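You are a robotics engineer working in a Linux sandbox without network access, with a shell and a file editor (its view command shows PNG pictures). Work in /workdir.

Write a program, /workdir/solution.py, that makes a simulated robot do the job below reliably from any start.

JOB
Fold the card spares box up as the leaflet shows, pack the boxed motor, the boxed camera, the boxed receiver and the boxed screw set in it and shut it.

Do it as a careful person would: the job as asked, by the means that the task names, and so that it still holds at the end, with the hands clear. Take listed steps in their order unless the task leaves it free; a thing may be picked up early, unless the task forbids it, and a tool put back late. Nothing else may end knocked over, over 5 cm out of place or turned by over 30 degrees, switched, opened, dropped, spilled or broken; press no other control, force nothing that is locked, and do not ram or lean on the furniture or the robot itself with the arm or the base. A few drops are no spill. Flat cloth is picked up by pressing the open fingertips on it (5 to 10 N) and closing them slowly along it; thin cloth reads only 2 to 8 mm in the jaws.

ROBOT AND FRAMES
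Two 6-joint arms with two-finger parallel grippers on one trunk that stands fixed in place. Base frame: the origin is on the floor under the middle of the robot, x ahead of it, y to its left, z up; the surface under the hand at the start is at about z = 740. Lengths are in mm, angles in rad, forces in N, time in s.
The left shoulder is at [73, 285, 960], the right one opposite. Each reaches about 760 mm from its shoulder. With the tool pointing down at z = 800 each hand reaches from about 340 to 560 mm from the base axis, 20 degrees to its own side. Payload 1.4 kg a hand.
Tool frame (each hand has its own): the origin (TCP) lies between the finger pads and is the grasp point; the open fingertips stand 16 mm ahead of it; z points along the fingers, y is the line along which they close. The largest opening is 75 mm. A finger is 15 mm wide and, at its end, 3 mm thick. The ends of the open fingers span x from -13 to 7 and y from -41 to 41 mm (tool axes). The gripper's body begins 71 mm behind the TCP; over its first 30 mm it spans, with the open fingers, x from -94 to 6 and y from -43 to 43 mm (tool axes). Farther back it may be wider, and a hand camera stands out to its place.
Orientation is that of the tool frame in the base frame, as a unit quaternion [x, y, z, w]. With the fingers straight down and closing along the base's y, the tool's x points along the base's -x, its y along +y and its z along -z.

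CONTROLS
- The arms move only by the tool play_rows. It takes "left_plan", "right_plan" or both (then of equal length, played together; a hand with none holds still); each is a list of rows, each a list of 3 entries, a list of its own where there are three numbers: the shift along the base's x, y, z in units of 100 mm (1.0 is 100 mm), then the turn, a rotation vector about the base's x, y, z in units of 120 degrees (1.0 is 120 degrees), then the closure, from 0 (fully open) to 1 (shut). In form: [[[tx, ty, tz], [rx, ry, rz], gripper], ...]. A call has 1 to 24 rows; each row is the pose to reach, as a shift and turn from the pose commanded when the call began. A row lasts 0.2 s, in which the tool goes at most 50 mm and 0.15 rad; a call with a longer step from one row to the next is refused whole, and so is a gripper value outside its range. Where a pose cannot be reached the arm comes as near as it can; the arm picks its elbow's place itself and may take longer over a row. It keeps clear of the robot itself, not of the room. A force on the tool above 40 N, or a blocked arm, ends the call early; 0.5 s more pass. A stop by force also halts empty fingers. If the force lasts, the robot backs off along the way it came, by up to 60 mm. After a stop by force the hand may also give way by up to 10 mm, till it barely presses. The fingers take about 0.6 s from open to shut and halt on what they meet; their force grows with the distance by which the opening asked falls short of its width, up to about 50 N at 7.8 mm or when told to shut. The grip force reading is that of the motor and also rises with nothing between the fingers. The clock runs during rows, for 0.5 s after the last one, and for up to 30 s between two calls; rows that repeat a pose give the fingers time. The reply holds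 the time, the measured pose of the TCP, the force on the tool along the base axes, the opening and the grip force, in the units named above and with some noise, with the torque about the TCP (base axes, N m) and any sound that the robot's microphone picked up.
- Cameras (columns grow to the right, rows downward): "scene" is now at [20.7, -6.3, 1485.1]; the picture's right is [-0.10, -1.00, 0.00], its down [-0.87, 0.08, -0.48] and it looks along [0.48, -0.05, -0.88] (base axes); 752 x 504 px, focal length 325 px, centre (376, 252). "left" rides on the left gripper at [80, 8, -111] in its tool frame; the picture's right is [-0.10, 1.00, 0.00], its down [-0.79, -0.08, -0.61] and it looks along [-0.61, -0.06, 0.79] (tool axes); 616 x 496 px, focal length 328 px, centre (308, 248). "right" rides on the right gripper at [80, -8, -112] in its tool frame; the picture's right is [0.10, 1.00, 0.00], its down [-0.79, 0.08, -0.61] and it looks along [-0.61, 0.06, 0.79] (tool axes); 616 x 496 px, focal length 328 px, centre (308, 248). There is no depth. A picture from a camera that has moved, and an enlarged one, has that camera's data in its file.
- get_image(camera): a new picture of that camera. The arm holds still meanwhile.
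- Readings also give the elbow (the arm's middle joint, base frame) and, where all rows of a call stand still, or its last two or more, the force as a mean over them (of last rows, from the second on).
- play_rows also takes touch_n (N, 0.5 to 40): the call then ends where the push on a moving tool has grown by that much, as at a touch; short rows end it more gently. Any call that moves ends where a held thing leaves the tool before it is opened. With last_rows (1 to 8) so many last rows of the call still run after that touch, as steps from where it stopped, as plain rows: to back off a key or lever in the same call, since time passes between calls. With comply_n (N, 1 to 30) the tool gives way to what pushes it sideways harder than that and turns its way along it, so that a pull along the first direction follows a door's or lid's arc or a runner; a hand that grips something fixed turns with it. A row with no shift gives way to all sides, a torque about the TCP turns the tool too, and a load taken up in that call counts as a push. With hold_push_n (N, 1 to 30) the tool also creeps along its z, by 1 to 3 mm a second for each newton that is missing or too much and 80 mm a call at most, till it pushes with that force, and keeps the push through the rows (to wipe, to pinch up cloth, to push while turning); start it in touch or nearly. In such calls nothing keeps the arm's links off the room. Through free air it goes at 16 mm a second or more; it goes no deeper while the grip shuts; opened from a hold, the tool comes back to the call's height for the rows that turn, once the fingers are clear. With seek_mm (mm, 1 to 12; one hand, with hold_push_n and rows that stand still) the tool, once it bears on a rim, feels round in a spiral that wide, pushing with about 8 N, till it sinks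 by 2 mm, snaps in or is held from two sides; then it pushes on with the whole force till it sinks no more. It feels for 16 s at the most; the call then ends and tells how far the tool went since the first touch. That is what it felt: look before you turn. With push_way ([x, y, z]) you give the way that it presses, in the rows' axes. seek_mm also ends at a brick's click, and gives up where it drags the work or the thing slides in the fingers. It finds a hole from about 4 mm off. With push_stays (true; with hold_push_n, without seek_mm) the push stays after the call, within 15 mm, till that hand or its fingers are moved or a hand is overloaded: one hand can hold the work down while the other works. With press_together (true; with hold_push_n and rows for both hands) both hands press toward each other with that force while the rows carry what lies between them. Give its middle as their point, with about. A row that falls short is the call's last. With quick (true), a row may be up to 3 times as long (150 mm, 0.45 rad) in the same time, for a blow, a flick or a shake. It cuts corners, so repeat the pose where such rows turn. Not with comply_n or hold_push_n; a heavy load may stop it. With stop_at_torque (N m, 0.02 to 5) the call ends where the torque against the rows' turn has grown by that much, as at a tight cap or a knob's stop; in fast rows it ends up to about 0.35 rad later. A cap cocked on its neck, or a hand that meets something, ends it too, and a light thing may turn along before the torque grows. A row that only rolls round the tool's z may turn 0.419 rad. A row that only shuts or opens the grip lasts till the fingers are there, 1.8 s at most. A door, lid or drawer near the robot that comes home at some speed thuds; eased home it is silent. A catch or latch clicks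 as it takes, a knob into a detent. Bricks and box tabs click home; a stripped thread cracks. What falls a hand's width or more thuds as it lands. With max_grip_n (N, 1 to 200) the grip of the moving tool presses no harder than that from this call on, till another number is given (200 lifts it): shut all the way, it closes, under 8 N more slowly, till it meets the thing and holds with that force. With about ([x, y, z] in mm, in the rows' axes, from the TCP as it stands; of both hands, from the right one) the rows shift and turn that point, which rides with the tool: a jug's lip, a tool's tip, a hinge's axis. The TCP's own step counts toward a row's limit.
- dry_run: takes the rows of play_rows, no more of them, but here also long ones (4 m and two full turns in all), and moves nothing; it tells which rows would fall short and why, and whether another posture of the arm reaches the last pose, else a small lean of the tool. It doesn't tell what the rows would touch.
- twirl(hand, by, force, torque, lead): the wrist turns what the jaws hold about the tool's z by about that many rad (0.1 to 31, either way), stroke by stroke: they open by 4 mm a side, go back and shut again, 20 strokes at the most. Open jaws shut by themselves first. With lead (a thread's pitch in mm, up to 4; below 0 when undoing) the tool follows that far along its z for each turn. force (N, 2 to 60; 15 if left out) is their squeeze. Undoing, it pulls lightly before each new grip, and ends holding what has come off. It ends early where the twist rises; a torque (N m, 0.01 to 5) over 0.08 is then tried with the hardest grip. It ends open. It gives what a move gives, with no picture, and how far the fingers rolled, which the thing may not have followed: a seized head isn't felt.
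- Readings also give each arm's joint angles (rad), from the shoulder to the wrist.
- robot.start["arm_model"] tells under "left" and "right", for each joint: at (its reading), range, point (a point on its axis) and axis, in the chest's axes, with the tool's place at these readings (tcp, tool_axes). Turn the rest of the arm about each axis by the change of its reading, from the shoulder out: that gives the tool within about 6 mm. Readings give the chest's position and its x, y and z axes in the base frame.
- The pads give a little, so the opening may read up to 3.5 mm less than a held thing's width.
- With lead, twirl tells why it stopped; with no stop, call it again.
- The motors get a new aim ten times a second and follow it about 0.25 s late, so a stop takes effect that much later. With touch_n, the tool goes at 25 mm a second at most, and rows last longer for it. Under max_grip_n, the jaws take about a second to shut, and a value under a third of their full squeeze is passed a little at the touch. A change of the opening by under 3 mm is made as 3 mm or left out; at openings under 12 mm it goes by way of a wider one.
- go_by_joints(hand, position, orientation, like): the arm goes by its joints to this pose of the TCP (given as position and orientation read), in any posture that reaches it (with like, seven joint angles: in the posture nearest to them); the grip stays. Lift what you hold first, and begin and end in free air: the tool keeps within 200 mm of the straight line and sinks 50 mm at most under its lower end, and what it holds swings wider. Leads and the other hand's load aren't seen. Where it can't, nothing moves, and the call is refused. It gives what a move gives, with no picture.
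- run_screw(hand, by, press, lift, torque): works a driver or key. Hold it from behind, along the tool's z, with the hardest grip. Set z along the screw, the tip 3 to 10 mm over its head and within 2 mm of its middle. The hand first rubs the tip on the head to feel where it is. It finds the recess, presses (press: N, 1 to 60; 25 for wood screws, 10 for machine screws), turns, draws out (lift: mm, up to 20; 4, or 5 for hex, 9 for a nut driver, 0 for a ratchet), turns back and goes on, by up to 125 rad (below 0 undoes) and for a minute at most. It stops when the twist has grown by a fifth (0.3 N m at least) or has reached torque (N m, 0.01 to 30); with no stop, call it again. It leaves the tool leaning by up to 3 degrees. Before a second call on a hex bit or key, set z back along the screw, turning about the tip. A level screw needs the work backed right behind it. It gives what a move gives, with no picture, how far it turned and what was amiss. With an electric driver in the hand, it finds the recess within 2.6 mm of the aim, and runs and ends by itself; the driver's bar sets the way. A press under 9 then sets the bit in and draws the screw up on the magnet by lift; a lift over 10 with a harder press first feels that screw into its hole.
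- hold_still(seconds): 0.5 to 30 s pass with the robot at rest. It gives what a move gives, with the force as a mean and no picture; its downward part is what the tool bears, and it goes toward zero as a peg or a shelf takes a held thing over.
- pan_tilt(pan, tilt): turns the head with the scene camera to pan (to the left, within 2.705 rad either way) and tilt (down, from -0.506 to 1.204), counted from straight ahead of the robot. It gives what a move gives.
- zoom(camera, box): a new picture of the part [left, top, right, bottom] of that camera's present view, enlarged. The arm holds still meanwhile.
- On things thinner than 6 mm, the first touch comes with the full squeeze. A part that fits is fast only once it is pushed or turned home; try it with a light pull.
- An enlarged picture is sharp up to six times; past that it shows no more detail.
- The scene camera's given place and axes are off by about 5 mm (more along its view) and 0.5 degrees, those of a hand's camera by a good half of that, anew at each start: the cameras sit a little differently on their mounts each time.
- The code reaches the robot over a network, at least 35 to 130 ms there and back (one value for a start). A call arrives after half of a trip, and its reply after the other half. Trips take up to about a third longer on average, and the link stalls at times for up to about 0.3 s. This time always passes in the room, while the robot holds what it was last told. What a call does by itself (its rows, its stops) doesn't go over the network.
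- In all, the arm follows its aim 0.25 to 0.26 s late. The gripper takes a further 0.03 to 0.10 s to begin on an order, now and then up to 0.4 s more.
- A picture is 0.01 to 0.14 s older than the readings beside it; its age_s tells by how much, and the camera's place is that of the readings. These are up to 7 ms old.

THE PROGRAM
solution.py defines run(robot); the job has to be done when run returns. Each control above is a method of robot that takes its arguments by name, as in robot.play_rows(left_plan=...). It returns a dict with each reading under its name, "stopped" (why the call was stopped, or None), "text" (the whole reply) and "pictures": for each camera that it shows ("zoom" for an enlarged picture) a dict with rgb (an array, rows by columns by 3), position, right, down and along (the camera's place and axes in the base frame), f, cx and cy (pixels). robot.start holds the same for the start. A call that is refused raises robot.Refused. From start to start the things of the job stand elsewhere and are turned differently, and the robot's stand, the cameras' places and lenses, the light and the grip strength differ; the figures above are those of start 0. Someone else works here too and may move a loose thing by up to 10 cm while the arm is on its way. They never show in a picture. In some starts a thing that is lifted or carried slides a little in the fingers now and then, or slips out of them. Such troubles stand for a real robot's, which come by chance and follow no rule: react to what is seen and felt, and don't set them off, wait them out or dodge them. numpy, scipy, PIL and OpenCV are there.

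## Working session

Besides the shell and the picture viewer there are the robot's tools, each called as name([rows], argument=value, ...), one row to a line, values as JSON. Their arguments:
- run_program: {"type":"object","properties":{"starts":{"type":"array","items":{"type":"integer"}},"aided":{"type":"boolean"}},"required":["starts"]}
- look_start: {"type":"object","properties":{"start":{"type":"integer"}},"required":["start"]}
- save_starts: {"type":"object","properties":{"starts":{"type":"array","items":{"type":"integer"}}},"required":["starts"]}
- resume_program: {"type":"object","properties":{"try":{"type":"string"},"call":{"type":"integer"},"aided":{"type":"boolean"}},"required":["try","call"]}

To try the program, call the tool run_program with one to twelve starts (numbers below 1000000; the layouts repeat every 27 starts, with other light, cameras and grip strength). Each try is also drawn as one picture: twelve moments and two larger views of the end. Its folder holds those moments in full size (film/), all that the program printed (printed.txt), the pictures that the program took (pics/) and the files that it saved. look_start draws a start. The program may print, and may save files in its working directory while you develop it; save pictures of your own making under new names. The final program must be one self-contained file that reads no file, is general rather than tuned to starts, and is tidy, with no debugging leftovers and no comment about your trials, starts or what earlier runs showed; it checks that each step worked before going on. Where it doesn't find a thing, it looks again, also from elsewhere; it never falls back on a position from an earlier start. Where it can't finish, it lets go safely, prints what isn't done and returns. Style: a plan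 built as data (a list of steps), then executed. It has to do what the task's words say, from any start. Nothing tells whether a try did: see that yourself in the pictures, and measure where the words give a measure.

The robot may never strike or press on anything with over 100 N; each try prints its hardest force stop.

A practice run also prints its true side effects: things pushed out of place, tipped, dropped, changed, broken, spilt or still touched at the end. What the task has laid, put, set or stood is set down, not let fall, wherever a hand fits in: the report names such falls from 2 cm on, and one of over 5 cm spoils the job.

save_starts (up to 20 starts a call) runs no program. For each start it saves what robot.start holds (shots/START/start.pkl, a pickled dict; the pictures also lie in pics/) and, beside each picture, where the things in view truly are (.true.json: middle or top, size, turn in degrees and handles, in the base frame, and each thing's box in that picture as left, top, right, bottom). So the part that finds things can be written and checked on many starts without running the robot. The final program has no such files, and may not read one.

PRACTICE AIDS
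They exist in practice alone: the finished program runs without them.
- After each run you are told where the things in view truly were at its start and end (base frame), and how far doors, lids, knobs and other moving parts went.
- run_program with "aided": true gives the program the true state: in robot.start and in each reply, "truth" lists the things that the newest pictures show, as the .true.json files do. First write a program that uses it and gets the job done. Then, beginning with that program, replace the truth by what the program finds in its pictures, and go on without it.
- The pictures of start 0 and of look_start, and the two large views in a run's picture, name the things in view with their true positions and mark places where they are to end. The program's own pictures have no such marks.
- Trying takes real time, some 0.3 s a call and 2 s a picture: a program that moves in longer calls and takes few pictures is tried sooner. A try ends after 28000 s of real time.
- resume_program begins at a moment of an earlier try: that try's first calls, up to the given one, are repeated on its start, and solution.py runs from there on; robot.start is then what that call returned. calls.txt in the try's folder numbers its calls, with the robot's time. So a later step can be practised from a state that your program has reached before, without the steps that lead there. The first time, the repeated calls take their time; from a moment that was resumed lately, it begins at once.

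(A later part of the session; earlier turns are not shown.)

```bash
cd /workdir && cat src/60_pack.py
```

```text
# ---------------------------------------------------------------- packing

# What the fingers have to keep clear of, as (u, v, length, width): the walls, and all behind the back ears.
WALLS = [(-73, 0, 8, 196), (0, 97, 150, 5), (0, -97, 150, 5), (170, 0, 200, 196)]


def leaning(part, away):
    height, lean = (part.size[2] - 20, 44) if part.on_end() else (10, 28)
    return vec(*part.middle, part.level + height + 0.25 * away), ry(rad(away)) @ rz(part.heading) @ rx(rad(lean)) @ frame(-Z, -Y)


def jaws_on(work, part, opening, height=0.0):
    """The right hand's pose on a part; close to the robot's body it leans away from that."""
    away = next((away for away in range(0, 28, 2) if work.rig.arm["right"].body_gap(*leaning(part, away)) > BODY_ROOM), 28)
    return lifted((*leaning(part, away), opening), height)


def drawn_out(work, part):
    """The part slid so far from the robot's body that the jaws lie flat on it."""
    lack = BODY_ROOM + 1 - work.rig.arm["right"].body_gap(*leaning(part, 0))
    return part._replace(middle=part.middle + vec(max(0.0, lack), 0))


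def obstacles(work, name):
    walls = [Part(work.box.at(u, v, 0)[:2], work.box.heading, (length, width, 48)) for u, v, length, width in WALLS]
    return walls + work.others(name)


def room(box, part):
    """How far a part lies within that stretch of the box's floor which the wings and the tuck leave free."""
    u, v, w = ((part.corners() - box.at(0, 0, 0)) @ box.R).T
    return min(u.min() + 55, 66 - u.max(), 80 - np.abs(v).max(), 46 - w.max())


def choose_grasp(work, name):
    """The part as the jaws should take it, and their opening."""
    arm, level = work.rig.arm["right"], work.parts[name].level
    things = [thing for thing in obstacles(work, name) if thing.level + thing.size[2] > level + 5]

    def merit(grasp):
        part, opening = grasp
        fingers = part.spots([side * (opening / 2 + out) for side in (-1, 1) for out in (0, 5)], np.linspace(-18, 12, 4))
        reach = min(slack(arm.joints(*jaws_on(work, part, 0, height)[:2])) for height in (0, 56))
        return (min(4, *(thing.gap(fingers) for thing in things)) + 200 * min(reach - 0.05, 0) - 0.4 * part.size[1] * part.on_end()
                - 2 * part.heading ** 2 + 0.15 * (opening - 1.5 * part.size[0]) - 10 * abs(jaws_on(work, part, 0)[1][2, 1]))

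    sides = [work.parts[name].turned(quarters) for quarters in (-1, 0, 1)]
    best = max(((part, min(FULL_OPENING, part.size[0] + spare)) for part in sides for spare in (24, 12)), key=merit)
    if merit(best) < (-25 if best[0].on_end() else -10):
        raise Failed("the fingers cannot get at the " + name)
    return best


def choose_place(work, name, size):
    """The part at its place in the box, or as near to that as the others leave room for it and the fingers."""
    box, things = work.box, obstacles(work, name)

    def placed(shift):
        return Part(box.at(*(PARTS[name].place + shift), 0)[:2], box.heading, size)

    def merit(shift):
        part = placed(shift)
        spots = part.spots(np.linspace(-1, 1, 5) * (size[0] / 2 + 11), np.linspace(-1, 1, 5) * size[1] / 2)
        return min(4, room(box, part) - 3, *(thing.gap(spots) for thing in things)) - 0.03 * norm(shift)

    return placed(max((vec(u, v) for u in range(-63, 64, 3) for v in range(-96, 97, 6)), key=merit))


def find_part(work, name):
    """Look for a part from the head, then from the right hand, over the tray and beside the box."""
    rig = work.rig
    if work.sight([name, *(other for other in PARTS if other != name)]):
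        return
    for spot in (work.tray.at(0, 0, 0), work.box.at(-20, -90, 0)):
        pose = viewpoint(rig.arm["right"], spot, 95, 0, 0)
        if pose:
            rig.travel({"right": pose})
            if work.sight([name], work.hand_view(spot[None], 170)):
                return
    raise Failed("the %s is not to be seen" % name)


def pick_up(work, name):
    """Take a part that has just been seen, unless it has been moved meanwhile, and lift it a little; the part as it is held."""
    rig = work.rig
    for first in (True, False):
        part, opening = choose_grasp(work, name)
        approach(rig, {"right": jaws_on(work, part, opening, 40)}, TABLE + 90)
        if not first or work.still_there(name):
            break
        let_up(rig, ["right"], 60)
        park(rig, ["right"])
        find_part(work, name)
    rig.move({"right": [jaws_on(work, part, opening)]}, 40)
    rig.move({"right": [jaws_on(work, part, 0.0)]}, rest=7, max_grip_n=18)
    check_grip(rig, "right", name, 14, opening - 4)
    part = drawn_out(work, part)
    rig.move({"right": [jaws_on(work, part, 0.0, height) for height in (0, 0, 0, 8)]}, 25, rest=1)
    return part


def set_down(rig, name, pose):
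    rig.move({"right": [lifted(pose, -3)]}, 35, rest=1)
    check_grip(rig, "right", name, 14, 60)
    pose = (*pose[:2], rig.arm["right"].width + 14)
    rig.move({"right": [lifted(pose, -3)]}, rest=3, max_grip_n=200)
    rig.move({"right": [lifted(pose, 67)]}, 80)


def lay_down(work, name):
    """Take a part that stands on end to a free spot of the tray, and tip it there so far that it settles on a long face."""
    part = pick_up(work, name)

    def merit(spot):
        return min([70, *(other.gap(spot) for other in work.others(name))]) - 0.05 * abs(spot[0] - 330)

    spot = max((work.tray.at(u, v, 0)[:2] for u in (-40, 0, 40) for v in (-45, 0, 30)), key=merit)
    tilt, R = rad(48), jaws_on(work, Part(spot, 0.0, part.size), 0.0)[1]
    tipped = vec(*spot, PART_LEVEL + 2 + (part.size[2] - 20) * np.cos(tilt) + part.size[1] / 2 * np.sin(tilt)), rx(-tilt) @ R, 0.0
    work.rig.move({"right": [jaws_on(work, part, 0.0, 56), lifted(tipped, 56)]}, 100, rest=1)
    set_down(work.rig, name, tipped)
    del work.parts[name]
    park(work.rig, ["right"])


def pack(work, name):
    """Carry a part low over the wall and set it down on the box's floor."""
    box = work.box
    work.finished.discard(name)
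    find_part(work, name)
    if work.parts[name].on_end():
        lay_down(work, name)
        find_part(work, name)
    part = pick_up(work, name)
    there = choose_place(work, name, part.size)
    way = [part, there]
    if room(box, part._replace(level=PART_LEVEL)) < -25:
        way.insert(1, there._replace(middle=box.at(min((there.middle - box.middle) @ box.R[:2, 0], 10), -135, 0)[:2]))
    work.rig.move({"right": [jaws_on(work, stage, 0.0, 56) for stage in way]}, 100, rest=1)
    set_down(work.rig, name, jaws_on(work, there, 0.0))
    work.parts[name] = there
    work.finished.add(name)
```

```bash
cd /workdir && python3 dev/final.py && python3 -c "import solution" && cp solution.py keep/solution_081.py && cat src/20_arm.py
```

```text
2213 lines; longest [137, 139, 140] over 130: 13
# ---------------------------------------------------------------- arms

HANDS = ("left", "right")
SIDE = {"left": 1.0, "right": -1.0}
OTHER = {"left": "right", "right": "left"}
JOINT_LOW = vec(-2.583, -1.536, 0.42, -1.536, 0.035, -2.059)
JOINT_HIGH = vec(3.019, 2.059, 3.054, 1.536, 3.107, 2.059)
TOOL_AT_ZERO = np.array([[0.0, 0, 1], [0, 1, 0], [-1, 0, 0]])
WRIST_TO_TCP = vec(44, 0, 166.3)
TCP_TO_TIP = vec(0, 0, 16)
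FULL_OPENING = 75.0
JOINT_GIVE = 1e-3 / vec(80, 80, 80, 12, 12, 10)
MOST_GIVE = 122.0
WRIST_FLEX = vec(0, 0, 0, 0.11, 0.11, 0)
ELBOW_ALONE = vec(0, -0.49, 1, -0.51, 0, 0)
NO_PUSH = np.zeros(3)
BODY_FRONT, BODY_ROOM = 147.0, 43.0
HAND_BULK = np.array([(10, 45, -71), (10, -45, -71), (-85, 40, -71), (-85, -40, -71), (100, 0, -115)])
BALL = np.array([unit(np.subtract(corner, 1)) for corner in np.ndindex(3, 3, 3)])


def chain(hand, q):
    """TCP position and orientation, and each joint's point and axis."""
    s = -SIDE[hand]
    base = vec(60, 300 * SIDE[hand], 960)
    R0 = rz(s * q[0])
    R1 = R0 @ ry(q[1])
    R2 = R1 @ ry(q[2] - np.pi / 2)
    R3 = R2 @ ry(q[3])
    R4 = R3 @ rz(-s * (q[4] - np.pi / 2))
    R = R4 @ rx(s * q[5]) @ TOOL_AT_ZERO
    shoulder = base + 20 * R0[:, 0]
    elbow = shoulder + 264 * R1[:, 2]
    forearm = elbow + R2 @ vec(245, 0, 60)
    wrist = forearm + 74 * R3[:, 0]
    points = np.array([base, shoulder, elbow, forearm, wrist, wrist])
    axes = np.array([s * Z, R0[:, 1], R0[:, 1], R0[:, 1], -s * R3[:, 2], s * R4[:, 0]])
    return wrist + R @ WRIST_TO_TCP, R, points, axes


def inverse(hand, p, R):
    """Joint angles for a TCP pose; beyond reach the elbow comes out straight."""
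    s = -SIDE[hand]
    w = p - R @ WRIST_TO_TCP - vec(60, 300 * SIDE[hand], 960)
    yaw = np.arctan2(w[1], w[0])
    M = rz(-yaw) @ R @ TOOL_AT_ZERO.T
    pitch, swing = np.arctan2(-M[2, 0], M[0, 0]), np.arcsin(np.clip(M[1, 0], -1, 1))
    M = rz(-swing) @ ry(-pitch) @ M
    out, up = np.hypot(w[0], w[1]) - 20 - 74 * np.cos(pitch), w[2] + 74 * np.sin(pitch)
    a, b, d = 264.0, np.hypot(245, 60), np.hypot(out, up)
    q1 = np.arctan2(out, up) - np.arccos(np.clip((a * a + d * d - b * b) / (2 * a * d), -1, 1))
    q2 = np.pi - np.arccos(np.clip((a * a + b * b - d * d) / (2 * a * b), -1, 1)) + np.arctan2(60, 245)
    return vec(s * yaw, q1, q2, pitch - q1 - q2 + np.pi / 2, np.pi / 2 - s * swing,
               s * np.arctan2(M[2, 1], M[1, 1]))


def slack(q):
    """How far the nearest joint is from its end, in rad."""
    return float(np.minimum(q - JOINT_LOW, JOINT_HIGH - q).min())


class Arm:
    """One arm: where its fingertips truly are, and how its joints trail their aim.

    error holds joint offsets (6), base turn (3) and shift (3), camera turn (3)
    and shift (3), and the wrist's droop under its own weight.
    """

    ERROR_MEAN = np.r_[np.zeros(18), rad(0.55)]
    ERROR_SPREAD = np.r_[rad([0.2, 0.5, 0.6, 5, 3, 3]), rad([0.7, 0.7, 1.0]), 25, 15, 6,
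                         rad([0.3] * 3), 2.5, 2.5, 3, rad(0.15)]

    def __init__(self, hand, start):
        self.hand = hand
        self.base = vec(60, 300 * SIDE[hand], 900)
        self.error = self.ERROR_MEAN.copy()
        self.read(start)
        p, R = chain(hand, self.q)[:2]
        self.aim = (p, R)
        self.goal, self.strained, self.push = self.q.copy(), self.q.copy(), NO_PUSH
        self.opening = float(start[hand + "_width"])
        self.way, self.astray = np.zeros(6), False
        self.band = rad([0.35, 1.6, 0.85, 0.9, 0.9, 0.9])
        self.bias = np.zeros(6)
        lens = Camera.of(start["pictures"][hand])
        self.mount = (R.T @ (lens.p - p), R.T @ lens.R)

    def read(self, reply):
        q = np.delete(np.array(reply[self.hand + "_joint angles"], float), 2)
        p, _, points, axes = chain(self.hand, q)
        jacobian = np.cross(axes, p - points).T
        miss = np.array(reply[self.hand + "_position"]) - p
        self.q = q + jacobian.T @ np.linalg.solve(jacobian @ jacobian.T + 1e4 * np.eye(3), miss)
        self.width, self.grip = float(reply[self.hand + "_width"]), float(reply[self.hand + "_finger_force"])
        self.force = np.array(reply[self.hand + "_force"], float)

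    def offsets(self, q, error):
        _, R, points, axes = chain(self.hand, q)
        hand_mass = points[4] + 59 * R[:, 2]
        link_mass = (points[3] + points[4]) / 2
        droop = np.zeros(6)
        droop[3] = np.cross(hand_mass - points[3] + 0.45 * (link_mass - points[3]), -Z) @ axes[3]
        droop[4] = np.cross(hand_mass - points[4], -Z) @ axes[4]
        return error[:6] + error[18] * 0.00981 * droop

    def pose(self, q=None, error=None):
        """True pose of the point midway between the fingertips."""
        q = self.q + WRIST_FLEX * (self.q - self.strained) if q is None else q
        error = self.error if error is None else error
        p, R = chain(self.hand, q + self.offsets(q, error))[:2]
        lean = expm(error[6:9])
        return self.base + lean @ (p + R @ TCP_TO_TIP - self.base) + error[9:12], lean @ R

    def joints(self, tip, R):
        """Joint readings at which the fingertips truly have this pose."""
        lean = expm(self.error[6:9]).T
        p = self.base + lean @ (tip - R @ TCP_TO_TIP - self.error[9:12] - self.base)
        q = inverse(self.hand, p, lean @ R)
        return q - self.offsets(q, self.error)

    def body_gap(self, tip, R):
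        """How far ahead of the robot's own body the hand is at this pose, as the robot reckons it."""
        p, R = chain(self.hand, self.joints(tip, R))[:2]
        return (p + HAND_BULK @ R.T)[:, 0].min() - BODY_FRONT

    def lens(self, q=None, error=None):
        """True pose of the hand camera."""
        error = self.error if error is None else error
        tip, R = self.pose(q, error)
        return tip + R @ (self.mount[0] + error[15:18] - TCP_TO_TIP), R @ expm(error[12:15]) @ self.mount[1]

    def hulls(self):
        """Clouds of points whose hulls cover the hand and the links."""
        tip, R = self.pose()
        _, _, points, axes = chain(self.hand, self.q + self.offsets(self.q, self.error))
        points = self.base + (points - self.base) @ expm(self.error[6:9]).T + self.error[9:12]
        shoulder, elbow, forearm, wrist = points[1:5]
        jaws = [(x, y * min(46, self.width / 2 + 4 + 0.26 * z), -z) for z, flare in ((0, 7), (54, 58), (72, 95), (112, 95))
                for x in (-flare, 8) for y in (-1, 1)]
        bulge = 62 * unit(np.cross(forearm - elbow, axes[1]))
        rods = [(tip + R @ vec(-44, 0, -100), wrist, 42), (tip + R @ vec(0, 0, -133), tip + R @ vec(85, 0, -131), 22),
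                (wrist, wrist + 64 * SIDE[self.hand] * axes[4], 44), (wrist, forearm, 48), (forearm, elbow + bulge, 46),
                (elbow, shoulder, 58)]
        return [tip + np.array(jaws) @ R.T] + [np.r_[a + radius * BALL, b + radius * BALL] for a, b, radius in rods]

    def lead(self, q, push):
        """The aim that draws the joints to q against their friction, the fingertips pushing with that force."""
        q = q + max(0.0, JOINT_LOW[2] + 0.06 - q[2]) * ELBOW_ALONE
        self.goal, self.push = q, push
        p, R, points, axes = chain(self.hand, q)
        levers = np.cross(axes, p + R @ TCP_TO_TIP - points)
        give = JOINT_GIVE * (1 + WRIST_FLEX) * (levers @ push)
        q = q + give * MOST_GIVE / max(MOST_GIVE, norm(give @ levers))
        self.way = np.clip(self.way + (q - self.strained) / rad(0.12), -1, 1)
        self.strained = q
        aim = np.clip(q + self.way * self.band + self.bias, JOINT_LOW - 0.05 * np.eye(6)[2] + 0.02, JOINT_HIGH - 0.02)
        return chain(self.hand, aim)[:2]

    def row(self, p, R, opening):
        """The row that takes the aim to this pose."""
        return [((p - self.aim[0]) / 100).tolist(), (logm(R @ self.aim[1].T) / rad(120)).tolist(),
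                float(np.clip(1 - opening / FULL_OPENING, 0, 1))]

    def halt(self):
        """A call was stopped, and the robot has taken the measured pose for its aim."""
        self.aim, self.way, self.push = chain(self.hand, self.q)[:2], np.zeros(6), NO_PUSH
        self.goal = self.strained = self.q.copy()
        self.astray = True

    def learn(self):
        """After a move through free air, adapt to what each joint fell short by."""
        short = np.clip(self.goal - self.q, -rad(1), rad(1)) * (np.abs(self.way) > 0.99)
        self.band = np.clip(self.band + 0.2 * short * self.way, rad(0.1), rad(2.5))
        self.bias += 0.15 * short


class Rig:
    """Both arms and the cameras, in true coordinates."""

    def __init__(self, robot):
        self.robot = robot
        self.arm = {hand: Arm(hand, robot.start) for hand in HANDS}
        self.scene = Camera.of(robot.start["pictures"]["scene"])
        self.heard = []

    def note(self, reply):
        for arm in self.arm.values():
            arm.read(reply)
        self.heard += re.findall(r"\w+", reply.get("heard") or "")
        return reply

    def send(self, rows, **options):
        """Play rows of (joint angles, opening, push) for one or both hands."""
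        aims = {hand: [(*self.arm[hand].lead(q, push), opening, push) for q, opening, push in rows[hand]]
                for hand in rows}
        last = {hand: (*self.arm[hand].aim, self.arm[hand].opening, NO_PUSH) for hand in rows}
        aims = subdivide(last, aims, 49.0, 0.148)
        played, total, misses = 0, len(next(iter(aims.values()))), 0
        while played < total:
            count = min(24, total - played)
            plans = {hand + "_plan": [self.arm[hand].row(*aim[:3]) for aim in aims[hand][played:played + count]]
                     for hand in rows}
            reply = self.note(self.robot.play_rows(**plans, **options))
            short = re.search(r"(\w+) hand out of reach.*?row (\d+)", reply["text"])
            played += int(short.group(2)) if short else count
            for hand in rows:
                *self.arm[hand].aim, self.arm[hand].opening = aims[hand][played - 1][:3]
            if short:
                self.arm[short.group(1)].astray, misses = True, misses + 1
            if reply["stopped"] or misses > 8:
                for arm in self.arm.values():
                    arm.halt()
                raise Stopped(reply["stopped"] or "a pose was out of reach")

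    def wait(self, seconds):
        self.note(self.robot.hold_still(seconds=seconds))

    def recover_aim(self, hand):
        """Rows count from the robot's aim; where that is in doubt, set it outright."""
        arm = self.arm[hand]
        try:
            self.note(self.robot.go_by_joints(hand=hand, position=arm.aim[0].tolist(), like=np.insert(arm.q, 2, 0).tolist(),
                                              orientation=Rotation.from_matrix(arm.aim[1]).as_quat().tolist()))
            arm.astray = False
        except self.robot.Refused:
            pass

    def goal(self, hand):
        arm = self.arm[hand]
        return (*arm.pose(arm.goal), arm.opening, arm.push)

    def move(self, paths, speed=150.0, rest=0, **options):
        """Lead the fingertips through (point, orientation, opening, push); None keeps the value before."""
        dense = subdivide({hand: self.goal(hand) for hand in paths}, paths, speed * 0.2, min(0.11, speed / 500))
        rows = {hand: [(self.arm[hand].joints(p, R), *more) for p, R, *more in dense[hand]] for hand in paths}
        self.send({hand: r + r[-1:] * rest for hand, r in rows.items()}, **options)

    def travel(self, goals, speed=200.0):
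        """Go straight to poses in free air, turning each wrist the way its joints allow."""
        paths = {}
        for hand, (p, R, opening, *_) in goals.items():
            arm = self.arm[hand]
            p0, q0, q1 = self.goal(hand)[0], arm.goal, arm.joints(p, R)
            way = [(p0 + t * (p - p0), arm.pose(q0 + t * (q1 - q0))[1]) for t in (0.2, 0.4, 0.6, 0.8, 0.94, 0.985, 1)]
            gaps = [min(BODY_ROOM, arm.body_gap(*pose)) for pose in (self.goal(hand)[:2], *way)]
            paths[hand] = [(spot + max(0, min(gaps[0], gaps[-1]) - gap) * X, turn, opening) for (spot, turn), gap in zip(way, gaps[1:])]
        self.move(paths, speed)
        for hand, (p, *_) in goals.items():
            if not self.arm[hand].astray:
                self.arm[hand].learn()
            elif p[2] > TABLE + 150:
                self.recover_aim(hand)

    def look(self, hand):
        """A picture of a hand camera, with that camera's true pose."""
        picture = self.robot.get_image(camera=hand)["pictures"][hand]
        return Camera.of(picture).placed(*self.arm[hand].lens())

    def turn_head(self, pan):
        self.note(self.robot.pan_tilt(pan=pan, tilt=1.08))
        self.scene = Camera.of(self.robot.get_image(camera="scene")["pictures"]["scene"])

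    def overview(self, points):
        """An enlarged picture of the scene camera that holds these points."""
        height, width = self.scene.rgb.shape[:2]
        pixels = self.scene.project(np.reshape(points, (-1, 3)))
        size = vec(width, height)
        half = size * min(0.5, max(np.max(np.ptp(pixels, axis=0) / size) / 2, 1 / 12))
        middle = np.clip((pixels.min(0) + pixels.max(0)) / 2, half, size - half)
        box = [int(round(v)) for v in np.r_[middle - half, middle + half]]
        picture = self.robot.zoom(camera="scene", box=box)["pictures"]["zoom"]
        return Camera.of(picture).placed(self.scene.p, self.scene.R)


def subdivide(start, paths, shift, turn):
    """Fill in equally long lists of poses so that no step exceeds shift and turn."""
    dense = {hand: [] for hand in paths}
    for poses in zip(*paths.values()):
        end = {hand: tuple(old if new is None else new for new, old in zip((*pose, NO_PUSH), start[hand]))
               for hand, pose in zip(paths, poses)}
        steps = {hand: (end[hand][0] - start[hand][0], logm(end[hand][1] @ start[hand][1].T),
                        end[hand][3] - start[hand][3]) for hand in paths}
        count = max(1, *(int(np.ceil(max(norm(d) / shift, norm(w) / turn, norm(f) / shift)))
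                         for d, w, f in steps.values()))
        for hand, (d, w, f) in steps.items():
            p, R, opening, push = start[hand]
            dense[hand] += [(p + t * d, expm(t * w) @ R, opening + t * (end[hand][2] - opening), push + t * f)
                            for t in np.arange(1, count + 1) / count]
        start = end
    return dense
```

```bash
cd /workdir && cat src/37_parts.py src/45_work.py; ALL=1 dev/oo 081_start128 | grep -n -i -A40 "pack motor" | cut -c1-230 | head -120
```

```text
# ---------------------------------------------------------------- seeing the tray and the parts

# Part: its length, width and height, its colour, and where it goes in the box.
Kind = namedtuple("Kind", "size colour place")
PARTS = {
    "boxed motor": Kind((44, 44, 30), "black", (-24, 38)),
    "boxed camera": Kind((52, 38, 28), "orange", (-24, -36)),
    "boxed receiver": Kind((54, 34, 20), "blue", (36, 38)),
    "boxed screw set": Kind((48, 34, 22), "green", (36, -36)),
}
PART_LEVEL = TABLE + 3
BLOCK = np.array(list(np.ndindex(2, 2, 2))) - (0.5, 0.5, 0)
BLOCK_EDGES = np.array([(a, b) for a in range(8) for b in range(a) if np.abs(BLOCK[a] - BLOCK[b]).sum() == 1])


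class Part(namedtuple("Part", "middle heading size level", defaults=(PART_LEVEL,))):
    """A boxed part as it lies: size is its extent along its heading, across that, and upward; level the height of its base."""

    def on_end(self):
        return self.size[2] > 40

    def corners(self):
        return vec(*self.middle, self.level) + (BLOCK * self.size) @ rz(self.heading).T

    def spots(self, along, across):
        """A grid of points about its middle, seen from above."""
        return self.middle + np.array([(u, v) for u in along for v in across]) @ rz(self.heading)[:2, :2].T

    def gap(self, spots):
        """How far the nearest of these points lies outside it."""
        return float(np.max(np.abs((spots - self.middle) @ rz(self.heading)[:2, :2]) - np.divide(self.size[:2], 2), -1).min())

    def turned(self, quarters):
        """The same part, with its heading counted from another side."""
        return self._replace(heading=self.heading + quarters * np.pi / 2,
                             size=(self.size[quarters % 2], self.size[1 - quarters % 2], self.size[2]))

    def piled(self, others, eye):
        """A part that seems, from there, to lie within another one lies on top of it."""
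        for under in others:
            if under.gap(self.middle) < 9:
                share = under.size[2] / (eye[2] - self.level - self.size[2])
                return self._replace(middle=self.middle + share * (eye[:2] - self.middle), level=self.level + under.size[2])
        return self


def ramp(values, low, high):
    return np.clip((values - low) / (high - low), 0, 1)


def disc(size):
    return cv2.getStructuringElement(cv2.MORPH_ELLIPSE, (size, size))


class Colours:
    """A view, sorted into white print and the colours under it."""

    def __init__(self, view):
        self.view = view
        level = view.flatten(np.log(cv2.GaussianBlur(view.camera.rgb.astype(np.float32), (0, 0), 0.6) + 8))
        bare = cv2.morphologyEx(level, cv2.MORPH_OPEN, disc(11))
        red, green, blue = np.moveaxis(bare, 2, 0)
        bright = np.percentile(red[view.free > 0.5], 90)
        self.dark = ramp(bright - bare.max(2), 0.3, 0.55) * ramp(-np.ptp(bare, axis=2), -0.42, -0.27)
        self.print = ramp((level - bare)[..., :2].min(2) + (level - bare)[..., 2], 0.5, 1.1) * view.free
        self.lettering = cv2.blur(self.print, (7, 7))
        redder, warmer = (tone - np.clip(np.percentile(tone[view.free > 0.5], 75), *wood)
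                          for tone, wood in ((red - green, (0.16, 0.24)), (red - blue, (0.44, 0.58))))
        orange = (ramp(redder, 0.06, 0.14) * ramp(warmer, 0.03, 0.17)).astype(np.float32)
        self.share = {"blue": ramp(blue - red, 0.25, 0.55), "green": ramp(green - np.maximum(red, blue), 0.08, 0.25),
                      "orange": cv2.morphologyEx(orange, cv2.MORPH_CLOSE, disc(17)), "black": self.dark}
        self.slopes = np.stack(np.gradient(cv2.GaussianBlur(bare, (0, 0), 0.9), axis=(0, 1)), 2) * view.free[..., None, None]

    def pick(self, image, spots):
        rows, cols = np.moveaxis(np.clip(np.round(spots).astype(int), 0, self.view.size - 1), -1, 0)
        return image[rows, cols]

    def tray(self):
        """The dark square, or None."""
        scale, half, best = 2, 80, (0.0, None)
        dark = np.maximum.reduce(list(self.share.values()))
        seen = np.pad(cv2.resize((dark - 0.5) * self.view.free, None, fx=1 / scale, fy=1 / scale, interpolation=cv2.INTER_AREA), half)
        offsets = scale * (np.stack(np.mgrid[:2 * half + 1, :2 * half + 1], -1) - half)
        for heading in rad(np.arange(-44, 45, 1.5)):
            out = np.abs(offsets @ rz(heading)[:2, :2]).max(2) - 1.01 * Tray.HALF
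            template = -np.sign(out) * (np.abs(out) < 14) / np.sum(np.abs(out) < 14)
            _, score, _, (col, row) = cv2.minMaxLoc(cv2.matchTemplate(seen, template.astype(np.float32), cv2.TM_CCORR))
            if 2 * score > best[0]:
                best = 2 * score, Tray(self.view.point(scale * (vec(row, col) + 0.25), TABLE + 6), heading)
        return best[1] if best[0] > 0.45 else None

    def likeness(self, colour, part, shifts):
        """How well a part, shifted so, lies on edges and covers print on its colour."""
        corners = part.corners()
        spots = self.view.spots(corners)
        facing = ((self.view.eye - corners) @ rz(part.heading) * np.sign(BLOCK - (0, 0, 0.5))) > 0
        shown = BLOCK_EDGES[(facing[BLOCK_EDGES[:, 0]] & facing[BLOCK_EDGES[:, 1]]).any(1)]
        ways = spots[shown[:, 1]] - spots[shown[:, 0]]
        lengths = np.linalg.norm(ways, axis=1) + 1e-6
        along = spots[shown[:, 0], None] + np.linspace(0.1, 0.9, 9)[:, None] * ways[:, None]
        slopes = self.pick(self.slopes, along + shifts[:, None, None])
        across = np.linalg.norm(np.einsum("senic,ei->senc", slopes, ways[:, ::-1] * (1, -1) / lengths[:, None]), axis=3)
        edges = np.mean(across / (across + 0.06), 2) @ lengths / lengths.sum()
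        grid = (np.array(list(np.ndindex(7, 7))) + 0.5) / 7
        top = spots[1] + grid @ (spots[[5, 3]] - spots[1]) + shifts[:, None]
        share = self.pick(self.share[colour], top)
        lettered = np.mean(share * self.pick(self.lettering, top), 1)
        hull = cv2.convexHull(spots.astype(np.float32))[:, 0]
        rim = np.r_[hull, (hull + np.roll(hull, 1, 0)) / 2] - spots.mean(0)
        beyond = spots.mean(0) + rim * (1 + 9 / np.linalg.norm(rim, axis=1, keepdims=True)) + shifts[:, None]
        spill = 0.0 if colour == "black" else self.pick(self.share[colour], beyond).mean(1)
        return edges + 0.4 * share.mean(1) + np.minimum(lettered, 0.3) - spill

    def settle(self, colour, part, turns, reach, step):
        shifts = step * (np.array(list(np.ndindex(2 * reach + 1, 2 * reach + 1))) - reach)
        tried = [part._replace(heading=part.heading + rad(turn)) for turn in turns]
        scores = np.array([self.likeness(colour, turned, shifts) for turned in tried])
        turn, shift = np.unravel_index(scores.argmax(), scores.shape)
        return scores.max(), tried[turn]._replace(middle=part.middle + 0.97 * shifts[shift])

    def candidates(self, kind, count):
        """Where there is most print on a small patch of the part's colour."""
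        share = self.share[kind.colour] * self.view.free
        printed = share * (0.15 + self.print)
        hint = cv2.GaussianBlur(printed, (0, 0), 11) - cv2.GaussianBlur(printed, (0, 0), 35)
        if kind.colour != "black":
            hint *= ramp(-cv2.GaussianBlur(share, (0, 0), 35, borderType=cv2.BORDER_REFLECT), -0.5, -0.3)
        for _ in range(count):
            _, _, _, (col, row) = cv2.minMaxLoc(hint)
            cv2.circle(hint, (col, row), 48, -1, -1)
            yield self.view.point(vec(row, col), PART_LEVEL + kind.size[2])

    def part(self, kind, last=None):
        """The best match for a part, lying on any of its faces, and its score; one at its last place is preferred."""
        (length, width, height), found = kind.size, []
        for middle in [*self.candidates(kind, 5), *([last.middle] if last else [])]:
            for size, doubt in (((width, length, height), 0), ((height, length, width), 0.05), ((height, width, length), 0.08)):
                _, part = self.settle(kind.colour, Part(middle, 0.0, size), range(-90, 90, 6), 7, 2.0)
                score, part = self.settle(kind.colour, part, range(-4, 5), 3, 0.7)
                found.append((score - doubt + 0.15 * bool(last and norm(part.middle - last.middle) < 12), part))
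        return max(found, key=lambda match: match[0])


# ---------------------------------------------------------------- keeping track

class Work:
    """What is known of the things of the job, and the looks that keep it up to date.

    box is what the last move should have left, seen what the last look found.
    """

    def __init__(self, robot):
        self.rig = Rig(robot)
        self.box = self.seen = self.tray = self.grasp = None
        self.slip, self.parts, self.finished = np.zeros(3), {}, set()

    def place(self, name):
        return places(self.tray, *self.rig.arm.values())[name]

    def view(self, points, margin):
        """These points and so much around them in a new scene picture, without what the robot hides."""
        camera = self.rig.overview([points + vec(x, y, 0) for x in (-margin, margin) for y in (-margin, margin)])
        return View(camera, points, margin, [PLATE, *(hull for arm in self.rig.arm.values() for hull in arm.hulls())])

    def hand_view(self, points, margin):
        return View(self.rig.look("right"), points, margin, self.rig.arm["right"].hulls()[:1])

    def look(self, held=False, others=None):
        """Find the box and its folds: where they are expected, else all around."""
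        known = {**(LOCKED if "click" in self.finished else {}), **(EARS_IN if "closing" in self.finished else {})}
        fixed = list(known) + ([] if held else ["pitch"])
        guesses = [Box(box.middle, box.heading, {**box.folds, **known}, box.pitch * held) for box in (self.box, self.seen)]
        others = others or (SPRUNG if "closing" in self.finished else [])

        def near(guess):
            view = self.view(np.vstack([box_corners(box.moved(guess.middle, guess.heading))[0] for box in guesses]), 40)
            starts = [guess] + [Box(guess.middle, guess.heading, {**guess.folds, **folds}, guess.pitch) for folds in others]
            fits = [Fit(view, start, fixed).solve() for start in starts]
            return min(fits, key=lambda fit: fit.cost(fit.x, 2) - 40 * (fit is fits[0]))

        fit = near(guesses[0])
        for guess in guesses:
            if fit.match() < 0.5:
                rough = Fit(self.view(box_corners(guess)[0], 140), guess, fixed)
                rough.shift(range(-45, 46, 5), 136, 8)
                fit = max(fit, near(rough.box()), key=Fit.match)
        self.match = fit.match()
        if fit.match() < 0.25:
            raise Failed("the box is not to be seen")
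        self.box = self.seen = fit.box()

    def sight(self, names, view=None):
        """Look for parts on and about the tray and in the box; tells whether the first of them was seen."""
        around = [self.tray.at(u, v, 0) for u in (-120, 120) for v in (-120, 120)]
        colours = Colours(view or self.view(np.array(around + [self.box.at(u, 70, 0) for u in (-40, 40)]), 60))
        for name in reversed(names):
            score, part = colours.part(PARTS[name], self.parts.get(name))
            self.score = score
            found = score > (0.75 if view else 0.96)
            if found:
                self.parts[name] = part.piled(self.others(name), colours.view.eye) if name == names[0] else part
        return found

    def others(self, name):
        return [part for other, part in self.parts.items() if other != name]

    def still_there(self, name):
        """Whether the right hand's camera sees a part where it is thought to be."""
        last = self.parts[name]
        _, part = Colours(self.hand_view(last.corners(), 100)).part(PARTS[name], last)
        return norm(part.middle - last.middle) < 12
```

```bash
cd /workdir && cat dev/oo; ls runs/081_start128 keep/081 | head -40; grep -n -i "motor" runs/081_start128/printed.txt | cut -c1-260 | head -40
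```

```text
#!/bin/bash
# oo RUN [from-pattern] : compact out.txt
cd /workdir; d=runs/$1; [ -d $d ] || d=$(ls -d runs/$1* | tail -1)
sed -n "/${2:-.}/,\$p" $d/out.txt | grep -v "^    [.] ${ALL:+XX}" | sed 's/^MARK/M/; s/| box/|/; s/ call [0-9]*$//; s/approached as far as the arm can: //' | python3 -c "
import sys,re
last={}
for l in sys.stdin:
    l=l.rstrip()
    def f(m):
        k,v=m.group(1),float(m.group(2)); o=last.get(k)
        if o is not None and abs(o-v)<2.5: return ''
        last[k]=v; return m.group(0)
    print(re.sub(r' +',' ',re.sub(r'\b([A-Za-z]+)=(-?[\d.]+)(?![\d(]) ?',f,l))[:${3:-200}])"
keep/081:
081_start117
081_start128
081_start129
081_start131
081_start133
081_start135
081_start139
081_start144
081_start145
081_start146
081_start147
081_start155

runs/081_start128:
calls.txt
film
film.png
log.pkl
out.txt
pics
printed.txt
solution.py
2:pack the boxed motor: a pose was out of reach
3:pack the boxed motor: a pose was out of reach
```

```bash
cd /workdir && cat src/70_plan.py
```

```text
# ---------------------------------------------------------------- the plan

def places(tray, left, right):
    """Where each part of the job is done: the box's middle and its heading."""
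    ahead, side = tray.middle[0] + 50, tray.left_rim()
    spare = np.clip(right.error[9] - 8, 0, max(14, left.error[9] + 25))

    def near(x):
        """No nearer than x, or than the table's edge and the right arm's errors allow."""
        return max(x + spare, tray.middle[0] - 92)

    def fixed(x, y, heading):
        return vec(x, y), rad(heading)

    def turned(x, y, turn):
        """The heading counts from the left arm's line of reach."""
        return vec(x, y), np.arctan2(y - 300, x - 60) + rad(turn)

    def roomy(middle, heading):
        """Farther out if the left hand needs that to get at the right side past the robot's body."""
        grasp = Box(middle, heading).folded("right side", 40).pinch("right side", *SIDE_GRIPS["right side"])
        return middle + (max(0, BODY_ROOM + 14 - left.body_gap(*grasp)), 0), heading

    return {
        "flat": fixed(np.clip(ahead, 360, 395), side + 168, -8),
        "one side up": roomy(*turned(np.clip(ahead, 365, 395), max(side + 218, 135), 15)),
        "folding": fixed(388 + spare, side + 150, -8),
        "first raise": fixed(near(368), side + 137, -4),
        "tuck": turned(near(325), side + 155, 85),
        "right wing": turned(near(352), 248, -2),
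        "left wing": turned(near(350), max(side + 180, 135), 24),
        "second raise": fixed(near(361), side + 145, -8),
        "packing": fixed(near(340), side + 145, -15),
        "shutting": turned(near(358), side + 160, 35),
        "middle": turned(near(345), side + 240, 15),
    }


# A check tells by how much (mm or degrees) the work is better than a step has to leave it.

def finished(thing):
    return lambda work: 0 if thing in work.finished else -np.inf


def lies_at(place):
    return lambda work: max(-LEEWAY, nearness(work.box, *work.place(place)))


def folded(panel, least):
    return lambda work: work.box.folds[panel] - least


def upright(work):
    return min(work.box.folds[hand + " side"] for hand in HANDS) - 80


def packed(name):
    """A part that fell into the box is taken up again and set down, if the fingers can get at it."""
    def check(work):
        return min(room(work.box, work.parts[name]), 0 if name in work.finished else -1) if work.sight([name]) else -np.inf
    return check


def shut(work):
    """The lid's front edge sinks by 2.5 mm a degree."""
    return 2.5 * (lid_angle(work) - 176)


def lid_straight(work):
    return 0 if lid_angle(work) > AJAR else 18 - work.box.folds["lid"]


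# A step whose check gives spare or more beforehand is left out; mending lists what comes before a new try of it.
Step = namedtuple("Step", "name action arguments check spare mending", defaults=(np.inf, ()))
TRIES, LEEWAY = 3, 6.0

LID_FLAPS = [
    Step("fold the tuck in", fold_flap, ("tuck", (-12, 30, 17), (58, 20, -40, -1), 25, 108, 1, 62, "middle"), folded("tuck", 45), 0),
    Step("fold the right wing in", fold_flap, ("right wing", (-58, 56, 36), (22, 20, 20, 1), 50, 150, 2, 88), folded("right wing", 81), 0),
    Step("fold the left wing in", fold_flap, ("left wing", (-40, 38, 17), (0, 20, -28, -1), 50, 150, 2, 88), folded("left wing", 81), 0),
    Step("stand the lid up again", raise_lid, ("second raise", 16, 93.2, "packing"), folded("back wall", 30), 0),
]

LID_MENDING = [
    Step("seat the front wall", press_home, (), finished("click")),
    Step("lay the lid back", lay_lid_back, (), lid_straight, 0),
    *LID_FLAPS,
]

SHUTTING = Step("shut the lid", shut_lid, (), shut, 0, LID_MENDING)

PLAN = [
    Step("find the blank and the tray", survey, (), finished("survey")),
    Step("lay the blank straight", lay_blank, (), lies_at("flat"), 0),
    Step("fold the left side up", fold_side, ("left side", "one side up"), folded("left side", 72)),
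    Step("fold the right side up", fold_side, ("right side", "folding"), folded("right side", 72)),
    Step("fold the left front ear in", fold_ear, ("left", "front"), folded("left front ear", 58)),
    Step("fold the right front ear in", fold_ear, ("right", "front"), folded("right front ear", 58)),
    Step("fold the left back ear in", fold_ear, ("left", "back"), folded("left back ear", 58)),
    Step("fold the right back ear in", fold_ear, ("right", "back"), folded("right back ear", 58)),
    Step("set the box back in place", set_back, ("folding",), lies_at("folding"), 0),
    Step("raise the front wall", raise_front, (), folded("front wall", 35)),
    Step("set the sides upright", straighten_sides, (), upright),
    Step("roll the inner wall over", roll_front, (), finished("click")),
    Step("firm the left back ear", firm_ear, ("left",), folded("left back ear", 81), 7),
    Step("firm the right back ear", firm_ear, ("right",), folded("right back ear", 81), 7),
    Step("raise the back wall and lid", raise_lid, ("first raise", 18, 129.8), folded("back wall", 30)),
    *LID_FLAPS,
    *[Step("pack the " + name, pack, (name,), packed(name)) for name in PARTS],
    SHUTTING,
    Step("press the front wall home", press_home, (), shut, mending=[SHUTTING]),
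]


def retreat(rig):
    """Open both hands where they are, draw them back and park them."""
    for _ in range(3):
        try:
            for hand in HANDS:
                pose = rig.goal(hand)
                if pose[0][2] < TABLE + 200:
                    if 1 < rig.arm[hand].width < 60 and rig.arm[hand].grip > 8:
                        pose = (*pose[:2], min(FULL_OPENING, rig.arm[hand].width + 22))
                    rig.move({hand: [pose[:3]] * 3 + [drawn_back(pose, 30), lifted(drawn_back(pose, 30), 60)]}, 60, max_grip_n=200)
            park(rig)
            return
        except Stopped:
            pass


def attempt(work, step):
    """Try a step once and look at the outcome; its check's result."""
    try:
        step.action(work, *step.arguments)
        park(work.rig)
    except (Failed, work.rig.robot.Refused) as trouble:
        print("%s: %s" % (step.name, trouble))
        dbg("FAILED", step.name, trouble)
        retreat(work.rig)
    try:
        if work.box:
            work.look()
        return step.check(work)
    except Failed as trouble:
        print("%s: %s" % (step.name, trouble))
        return -np.inf


def execute(work, plan):
    """Do the steps in order, each again while its check fails; returns those that are not done."""
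    for index, step in enumerate(plan):
        if step.spare < np.inf and step.check(work) >= step.spare:
            continue
        for count in range(TRIES):
            if count:
                execute(work, step.mending)
            work.mark(step.name + " %d" % count)
            result = attempt(work, step)
            if result >= 0:
                break
        if result < -LEEWAY:
            return plan[index:]
    return []


def run(robot):
    left = execute(Work(robot), PLAN)
    print("Not done: " + "; ".join(step.name for step in left) if left else "The box is folded, packed and shut.")
```

```bash
cd /workdir && ALL=1 dev/oo 081_start128 "pack the boxed motor 0" 240 | head -50; grep -n "out of reach" runs/081_start128/calls.txt | cut -c1-300 | head -20; cat dev/q.py
```

```text
M pack the boxed motor 0
 sight boxed motor True uv [ -81.8 -238.7] hd 15 size (30, 44, 44) err [ 2.2 -0.1] -0 z 759 tilt 0
 MOVED? boxed motor true shift [-2.2 0.1]
 sight boxed motor True uv [ -82.7 -237.7] hd 15 size (30, 44, 44) err [1.7 1.2] -0 z 759 tilt 0
 # 381 right hand out of reach, row 5 (row 5: the arm would meet the robot's body; short by 3.0 mm and 0.0 rad)
 # 383 right hand out of reach, row 1 (row 1: the arm would meet the robot's body; short by 4.0 mm and 0.017 rad)
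 # 384 right hand out of reach, row 1 (row 1: the arm would meet the robot's body; short by 5.0 mm and 0.017 rad)
 # 385 right hand out of reach, row 1 (row 1: the arm would meet the robot's body; short by 4.0 mm and 0.017 rad)
 # 386 right hand out of reach, row 1 (row 1: the arm would meet the robot's body; short by 4.0 mm and 0.017 rad)
 # 387 right hand out of reach, row 1 (row 1: the arm would meet the robot's body; short by 5.0 mm and 0.017 rad)
 # 388 right hand out of reach, row 1 (row 1: the arm would meet the robot's body; short by 5.0 mm and 0.017 rad)
 # 389 right hand out of reach, row 1 (row 1: the arm would meet the robot's body; short by 5.0 mm and 0.017 rad)
 # 390 right hand out of reach, row 1 (row 1: the arm would meet the robot's body; short by 5.0 mm and 0.017 rad)
 # 391 right hand out of reach, row 1 (row 1: the arm would meet the robot's body; short by 5.0 mm and 0.017 rad)
FAILED pack the boxed motor a pose was out of reach
396 LOOK 343,47,-14 m0.56 err -1,-1,0.3 F=89 top=80 in=98 B=43 lid=1 tk=54 L=90 lfe=90 lbe=92 lw=88 R=90 rfe=90 rbe=91 rw=88
 sight boxed motor True 1.19 uv [ -82. -235.4] hd 15 size (30, 44, 44) err [3. 0.1] -0 z 759 tilt 0
M pack the boxed motor 1
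 sight boxed motor True uv [ -82. -235.4] hd 15 size (30, 44, 44) err [3. 0.1] -0 z 759 tilt 0
 MOVED? boxed motor true shift [-3. -0.1]
 sight boxed motor True uv [ -82. -235.4] hd 15 size (30, 44, 44) err [3. 0.1] -0 z 759 tilt 0
 # 411 right hand out of reach, row 1 (row 1: the arm would meet the robot's body; short by 8.0 mm and 0.017 rad)
 # 412 right hand out of reach, row 1 (row 1: the arm would meet the robot's body; short by 5.0 mm and 0.017 rad)
 # 413 right hand out of reach, row 1 (row 1: the arm would meet the robot's body; short by 4.0 mm and 0.017 rad)
 # 414 right hand out of reach, row 1 (row 1: the arm would meet the robot's body; short by 5.0 mm and 0.017 rad)
 # 415 right hand out of reach, row 1 (row 1: the arm would meet the robot's body; short by 4.0 mm and 0.017 rad)
 # 416 right hand out of reach, row 1 (row 1: the arm would meet the robot's body; short by 5.0 mm and 0.017 rad)
 # 417 right hand out of reach, row 1 (row 1: the arm would meet the robot's body; short by 5.0 mm and 0.017 rad)
 # 418 right hand out of reach, row 1 (row 1: the arm would meet the robot's body; short by 5.0 mm and 0.017 rad)
 # 419 right hand out of reach, row 1 (row 1: the arm would meet the robot's body; short by 4.0 mm and 0.017 rad)
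FAILED pack the boxed motor a pose was out of reach
424 LOOK 343,47,-14 m0.55 err -1,-1,0.3 
 sight boxed motor True 1.23 uv [ -82.4 -233.5] hd 15 size (30, 44, 44) err [3.1 0. ] 1 z 759 tilt 0
M pack the boxed motor 2
 sight boxed motor True uv [ -84.7 -236.1] hd -75 size (44, 44, 30) err [ 0.2 -1.9] 1 z 759 tilt 0
439 LOOK 343,47,-14 m0.56 err -1,-1,0.3 
 sight boxed motor True 1.50 uv [-23.3 39.6] hd -1 size (44, 44, 30) err [-0.4 -0.3] -1 z 758 tilt 0
M pack the boxed camera 0
 sight boxed camera True uv [ -54.4 -325.3] hd 24 size (38, 52, 28) err [-0. -1.7] 1 z 758 tilt 0
454 LOOK 343,47,-14 m0.56 err -1,-1,0.3 
 sight boxed camera True 1.45 uv [-22.6 -33.6] hd -0 size (38, 52, 28) err [-0.5 -0.5] 1 z 757 tilt 0
M pack the boxed receiver 0
 sight boxed receiver True uv [ 2.5 -211.6] hd 15 size (34, 54, 20) err [-0.2 -1.2] -1 z 754 tilt 0
469 LOOK 343,47,-14 m0.56 err -1,-1,0.3 
 sight boxed receiver True 1.46 uv [38.6 39.1] hd 1 size (34, 54, 20) err [-0.5 -0.8] 1 z 753 tilt 0
M pack the boxed screw set 0
 sight boxed screw set True uv [ 32.3 -296.3] hd 23 size (34, 48, 22) err [-0.9 -1.6] -0 z 755 tilt 0
484 LOOK 343,47,-14 m0.56 err -1,-1,0.5 
 sight boxed screw set True 1.52 uv [ 36.5 -36.6] hd 1 size (34, 48, 22) err [-0.5 -0.6] 1 z 754 tilt 0
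M shut the lid 0
"""q.py RUN a b hand: joints per call"""
import sys
exec(open('/workdir/dev/ds.py').read())
L=pickle.load(open(sorted(glob.glob('/workdir/runs/%s*'%sys.argv[1]))[-1]+'/log.pkl','rb')); h={'l':'left','r':'right'}[sys.argv[4]]
for r in L['log']:
    if int(sys.argv[2])<=r['n']<=int(sys.argv[3]) and 'left_position' in r:
        q=np.delete(np.array(r[h+'_joint angles']),2); p,R=chain(h,q)[:2]
        print(r['n'],'t%.1f'%r['t'],'tcp',p.round().astype(int),'z',R[:,2].round(2).tolist(),'q',deg(q).round().astype(int),'w',r[h+'_width'],r[h+'_finger_force'],'F',np.round(r[h+'_force']).astype(int))
```

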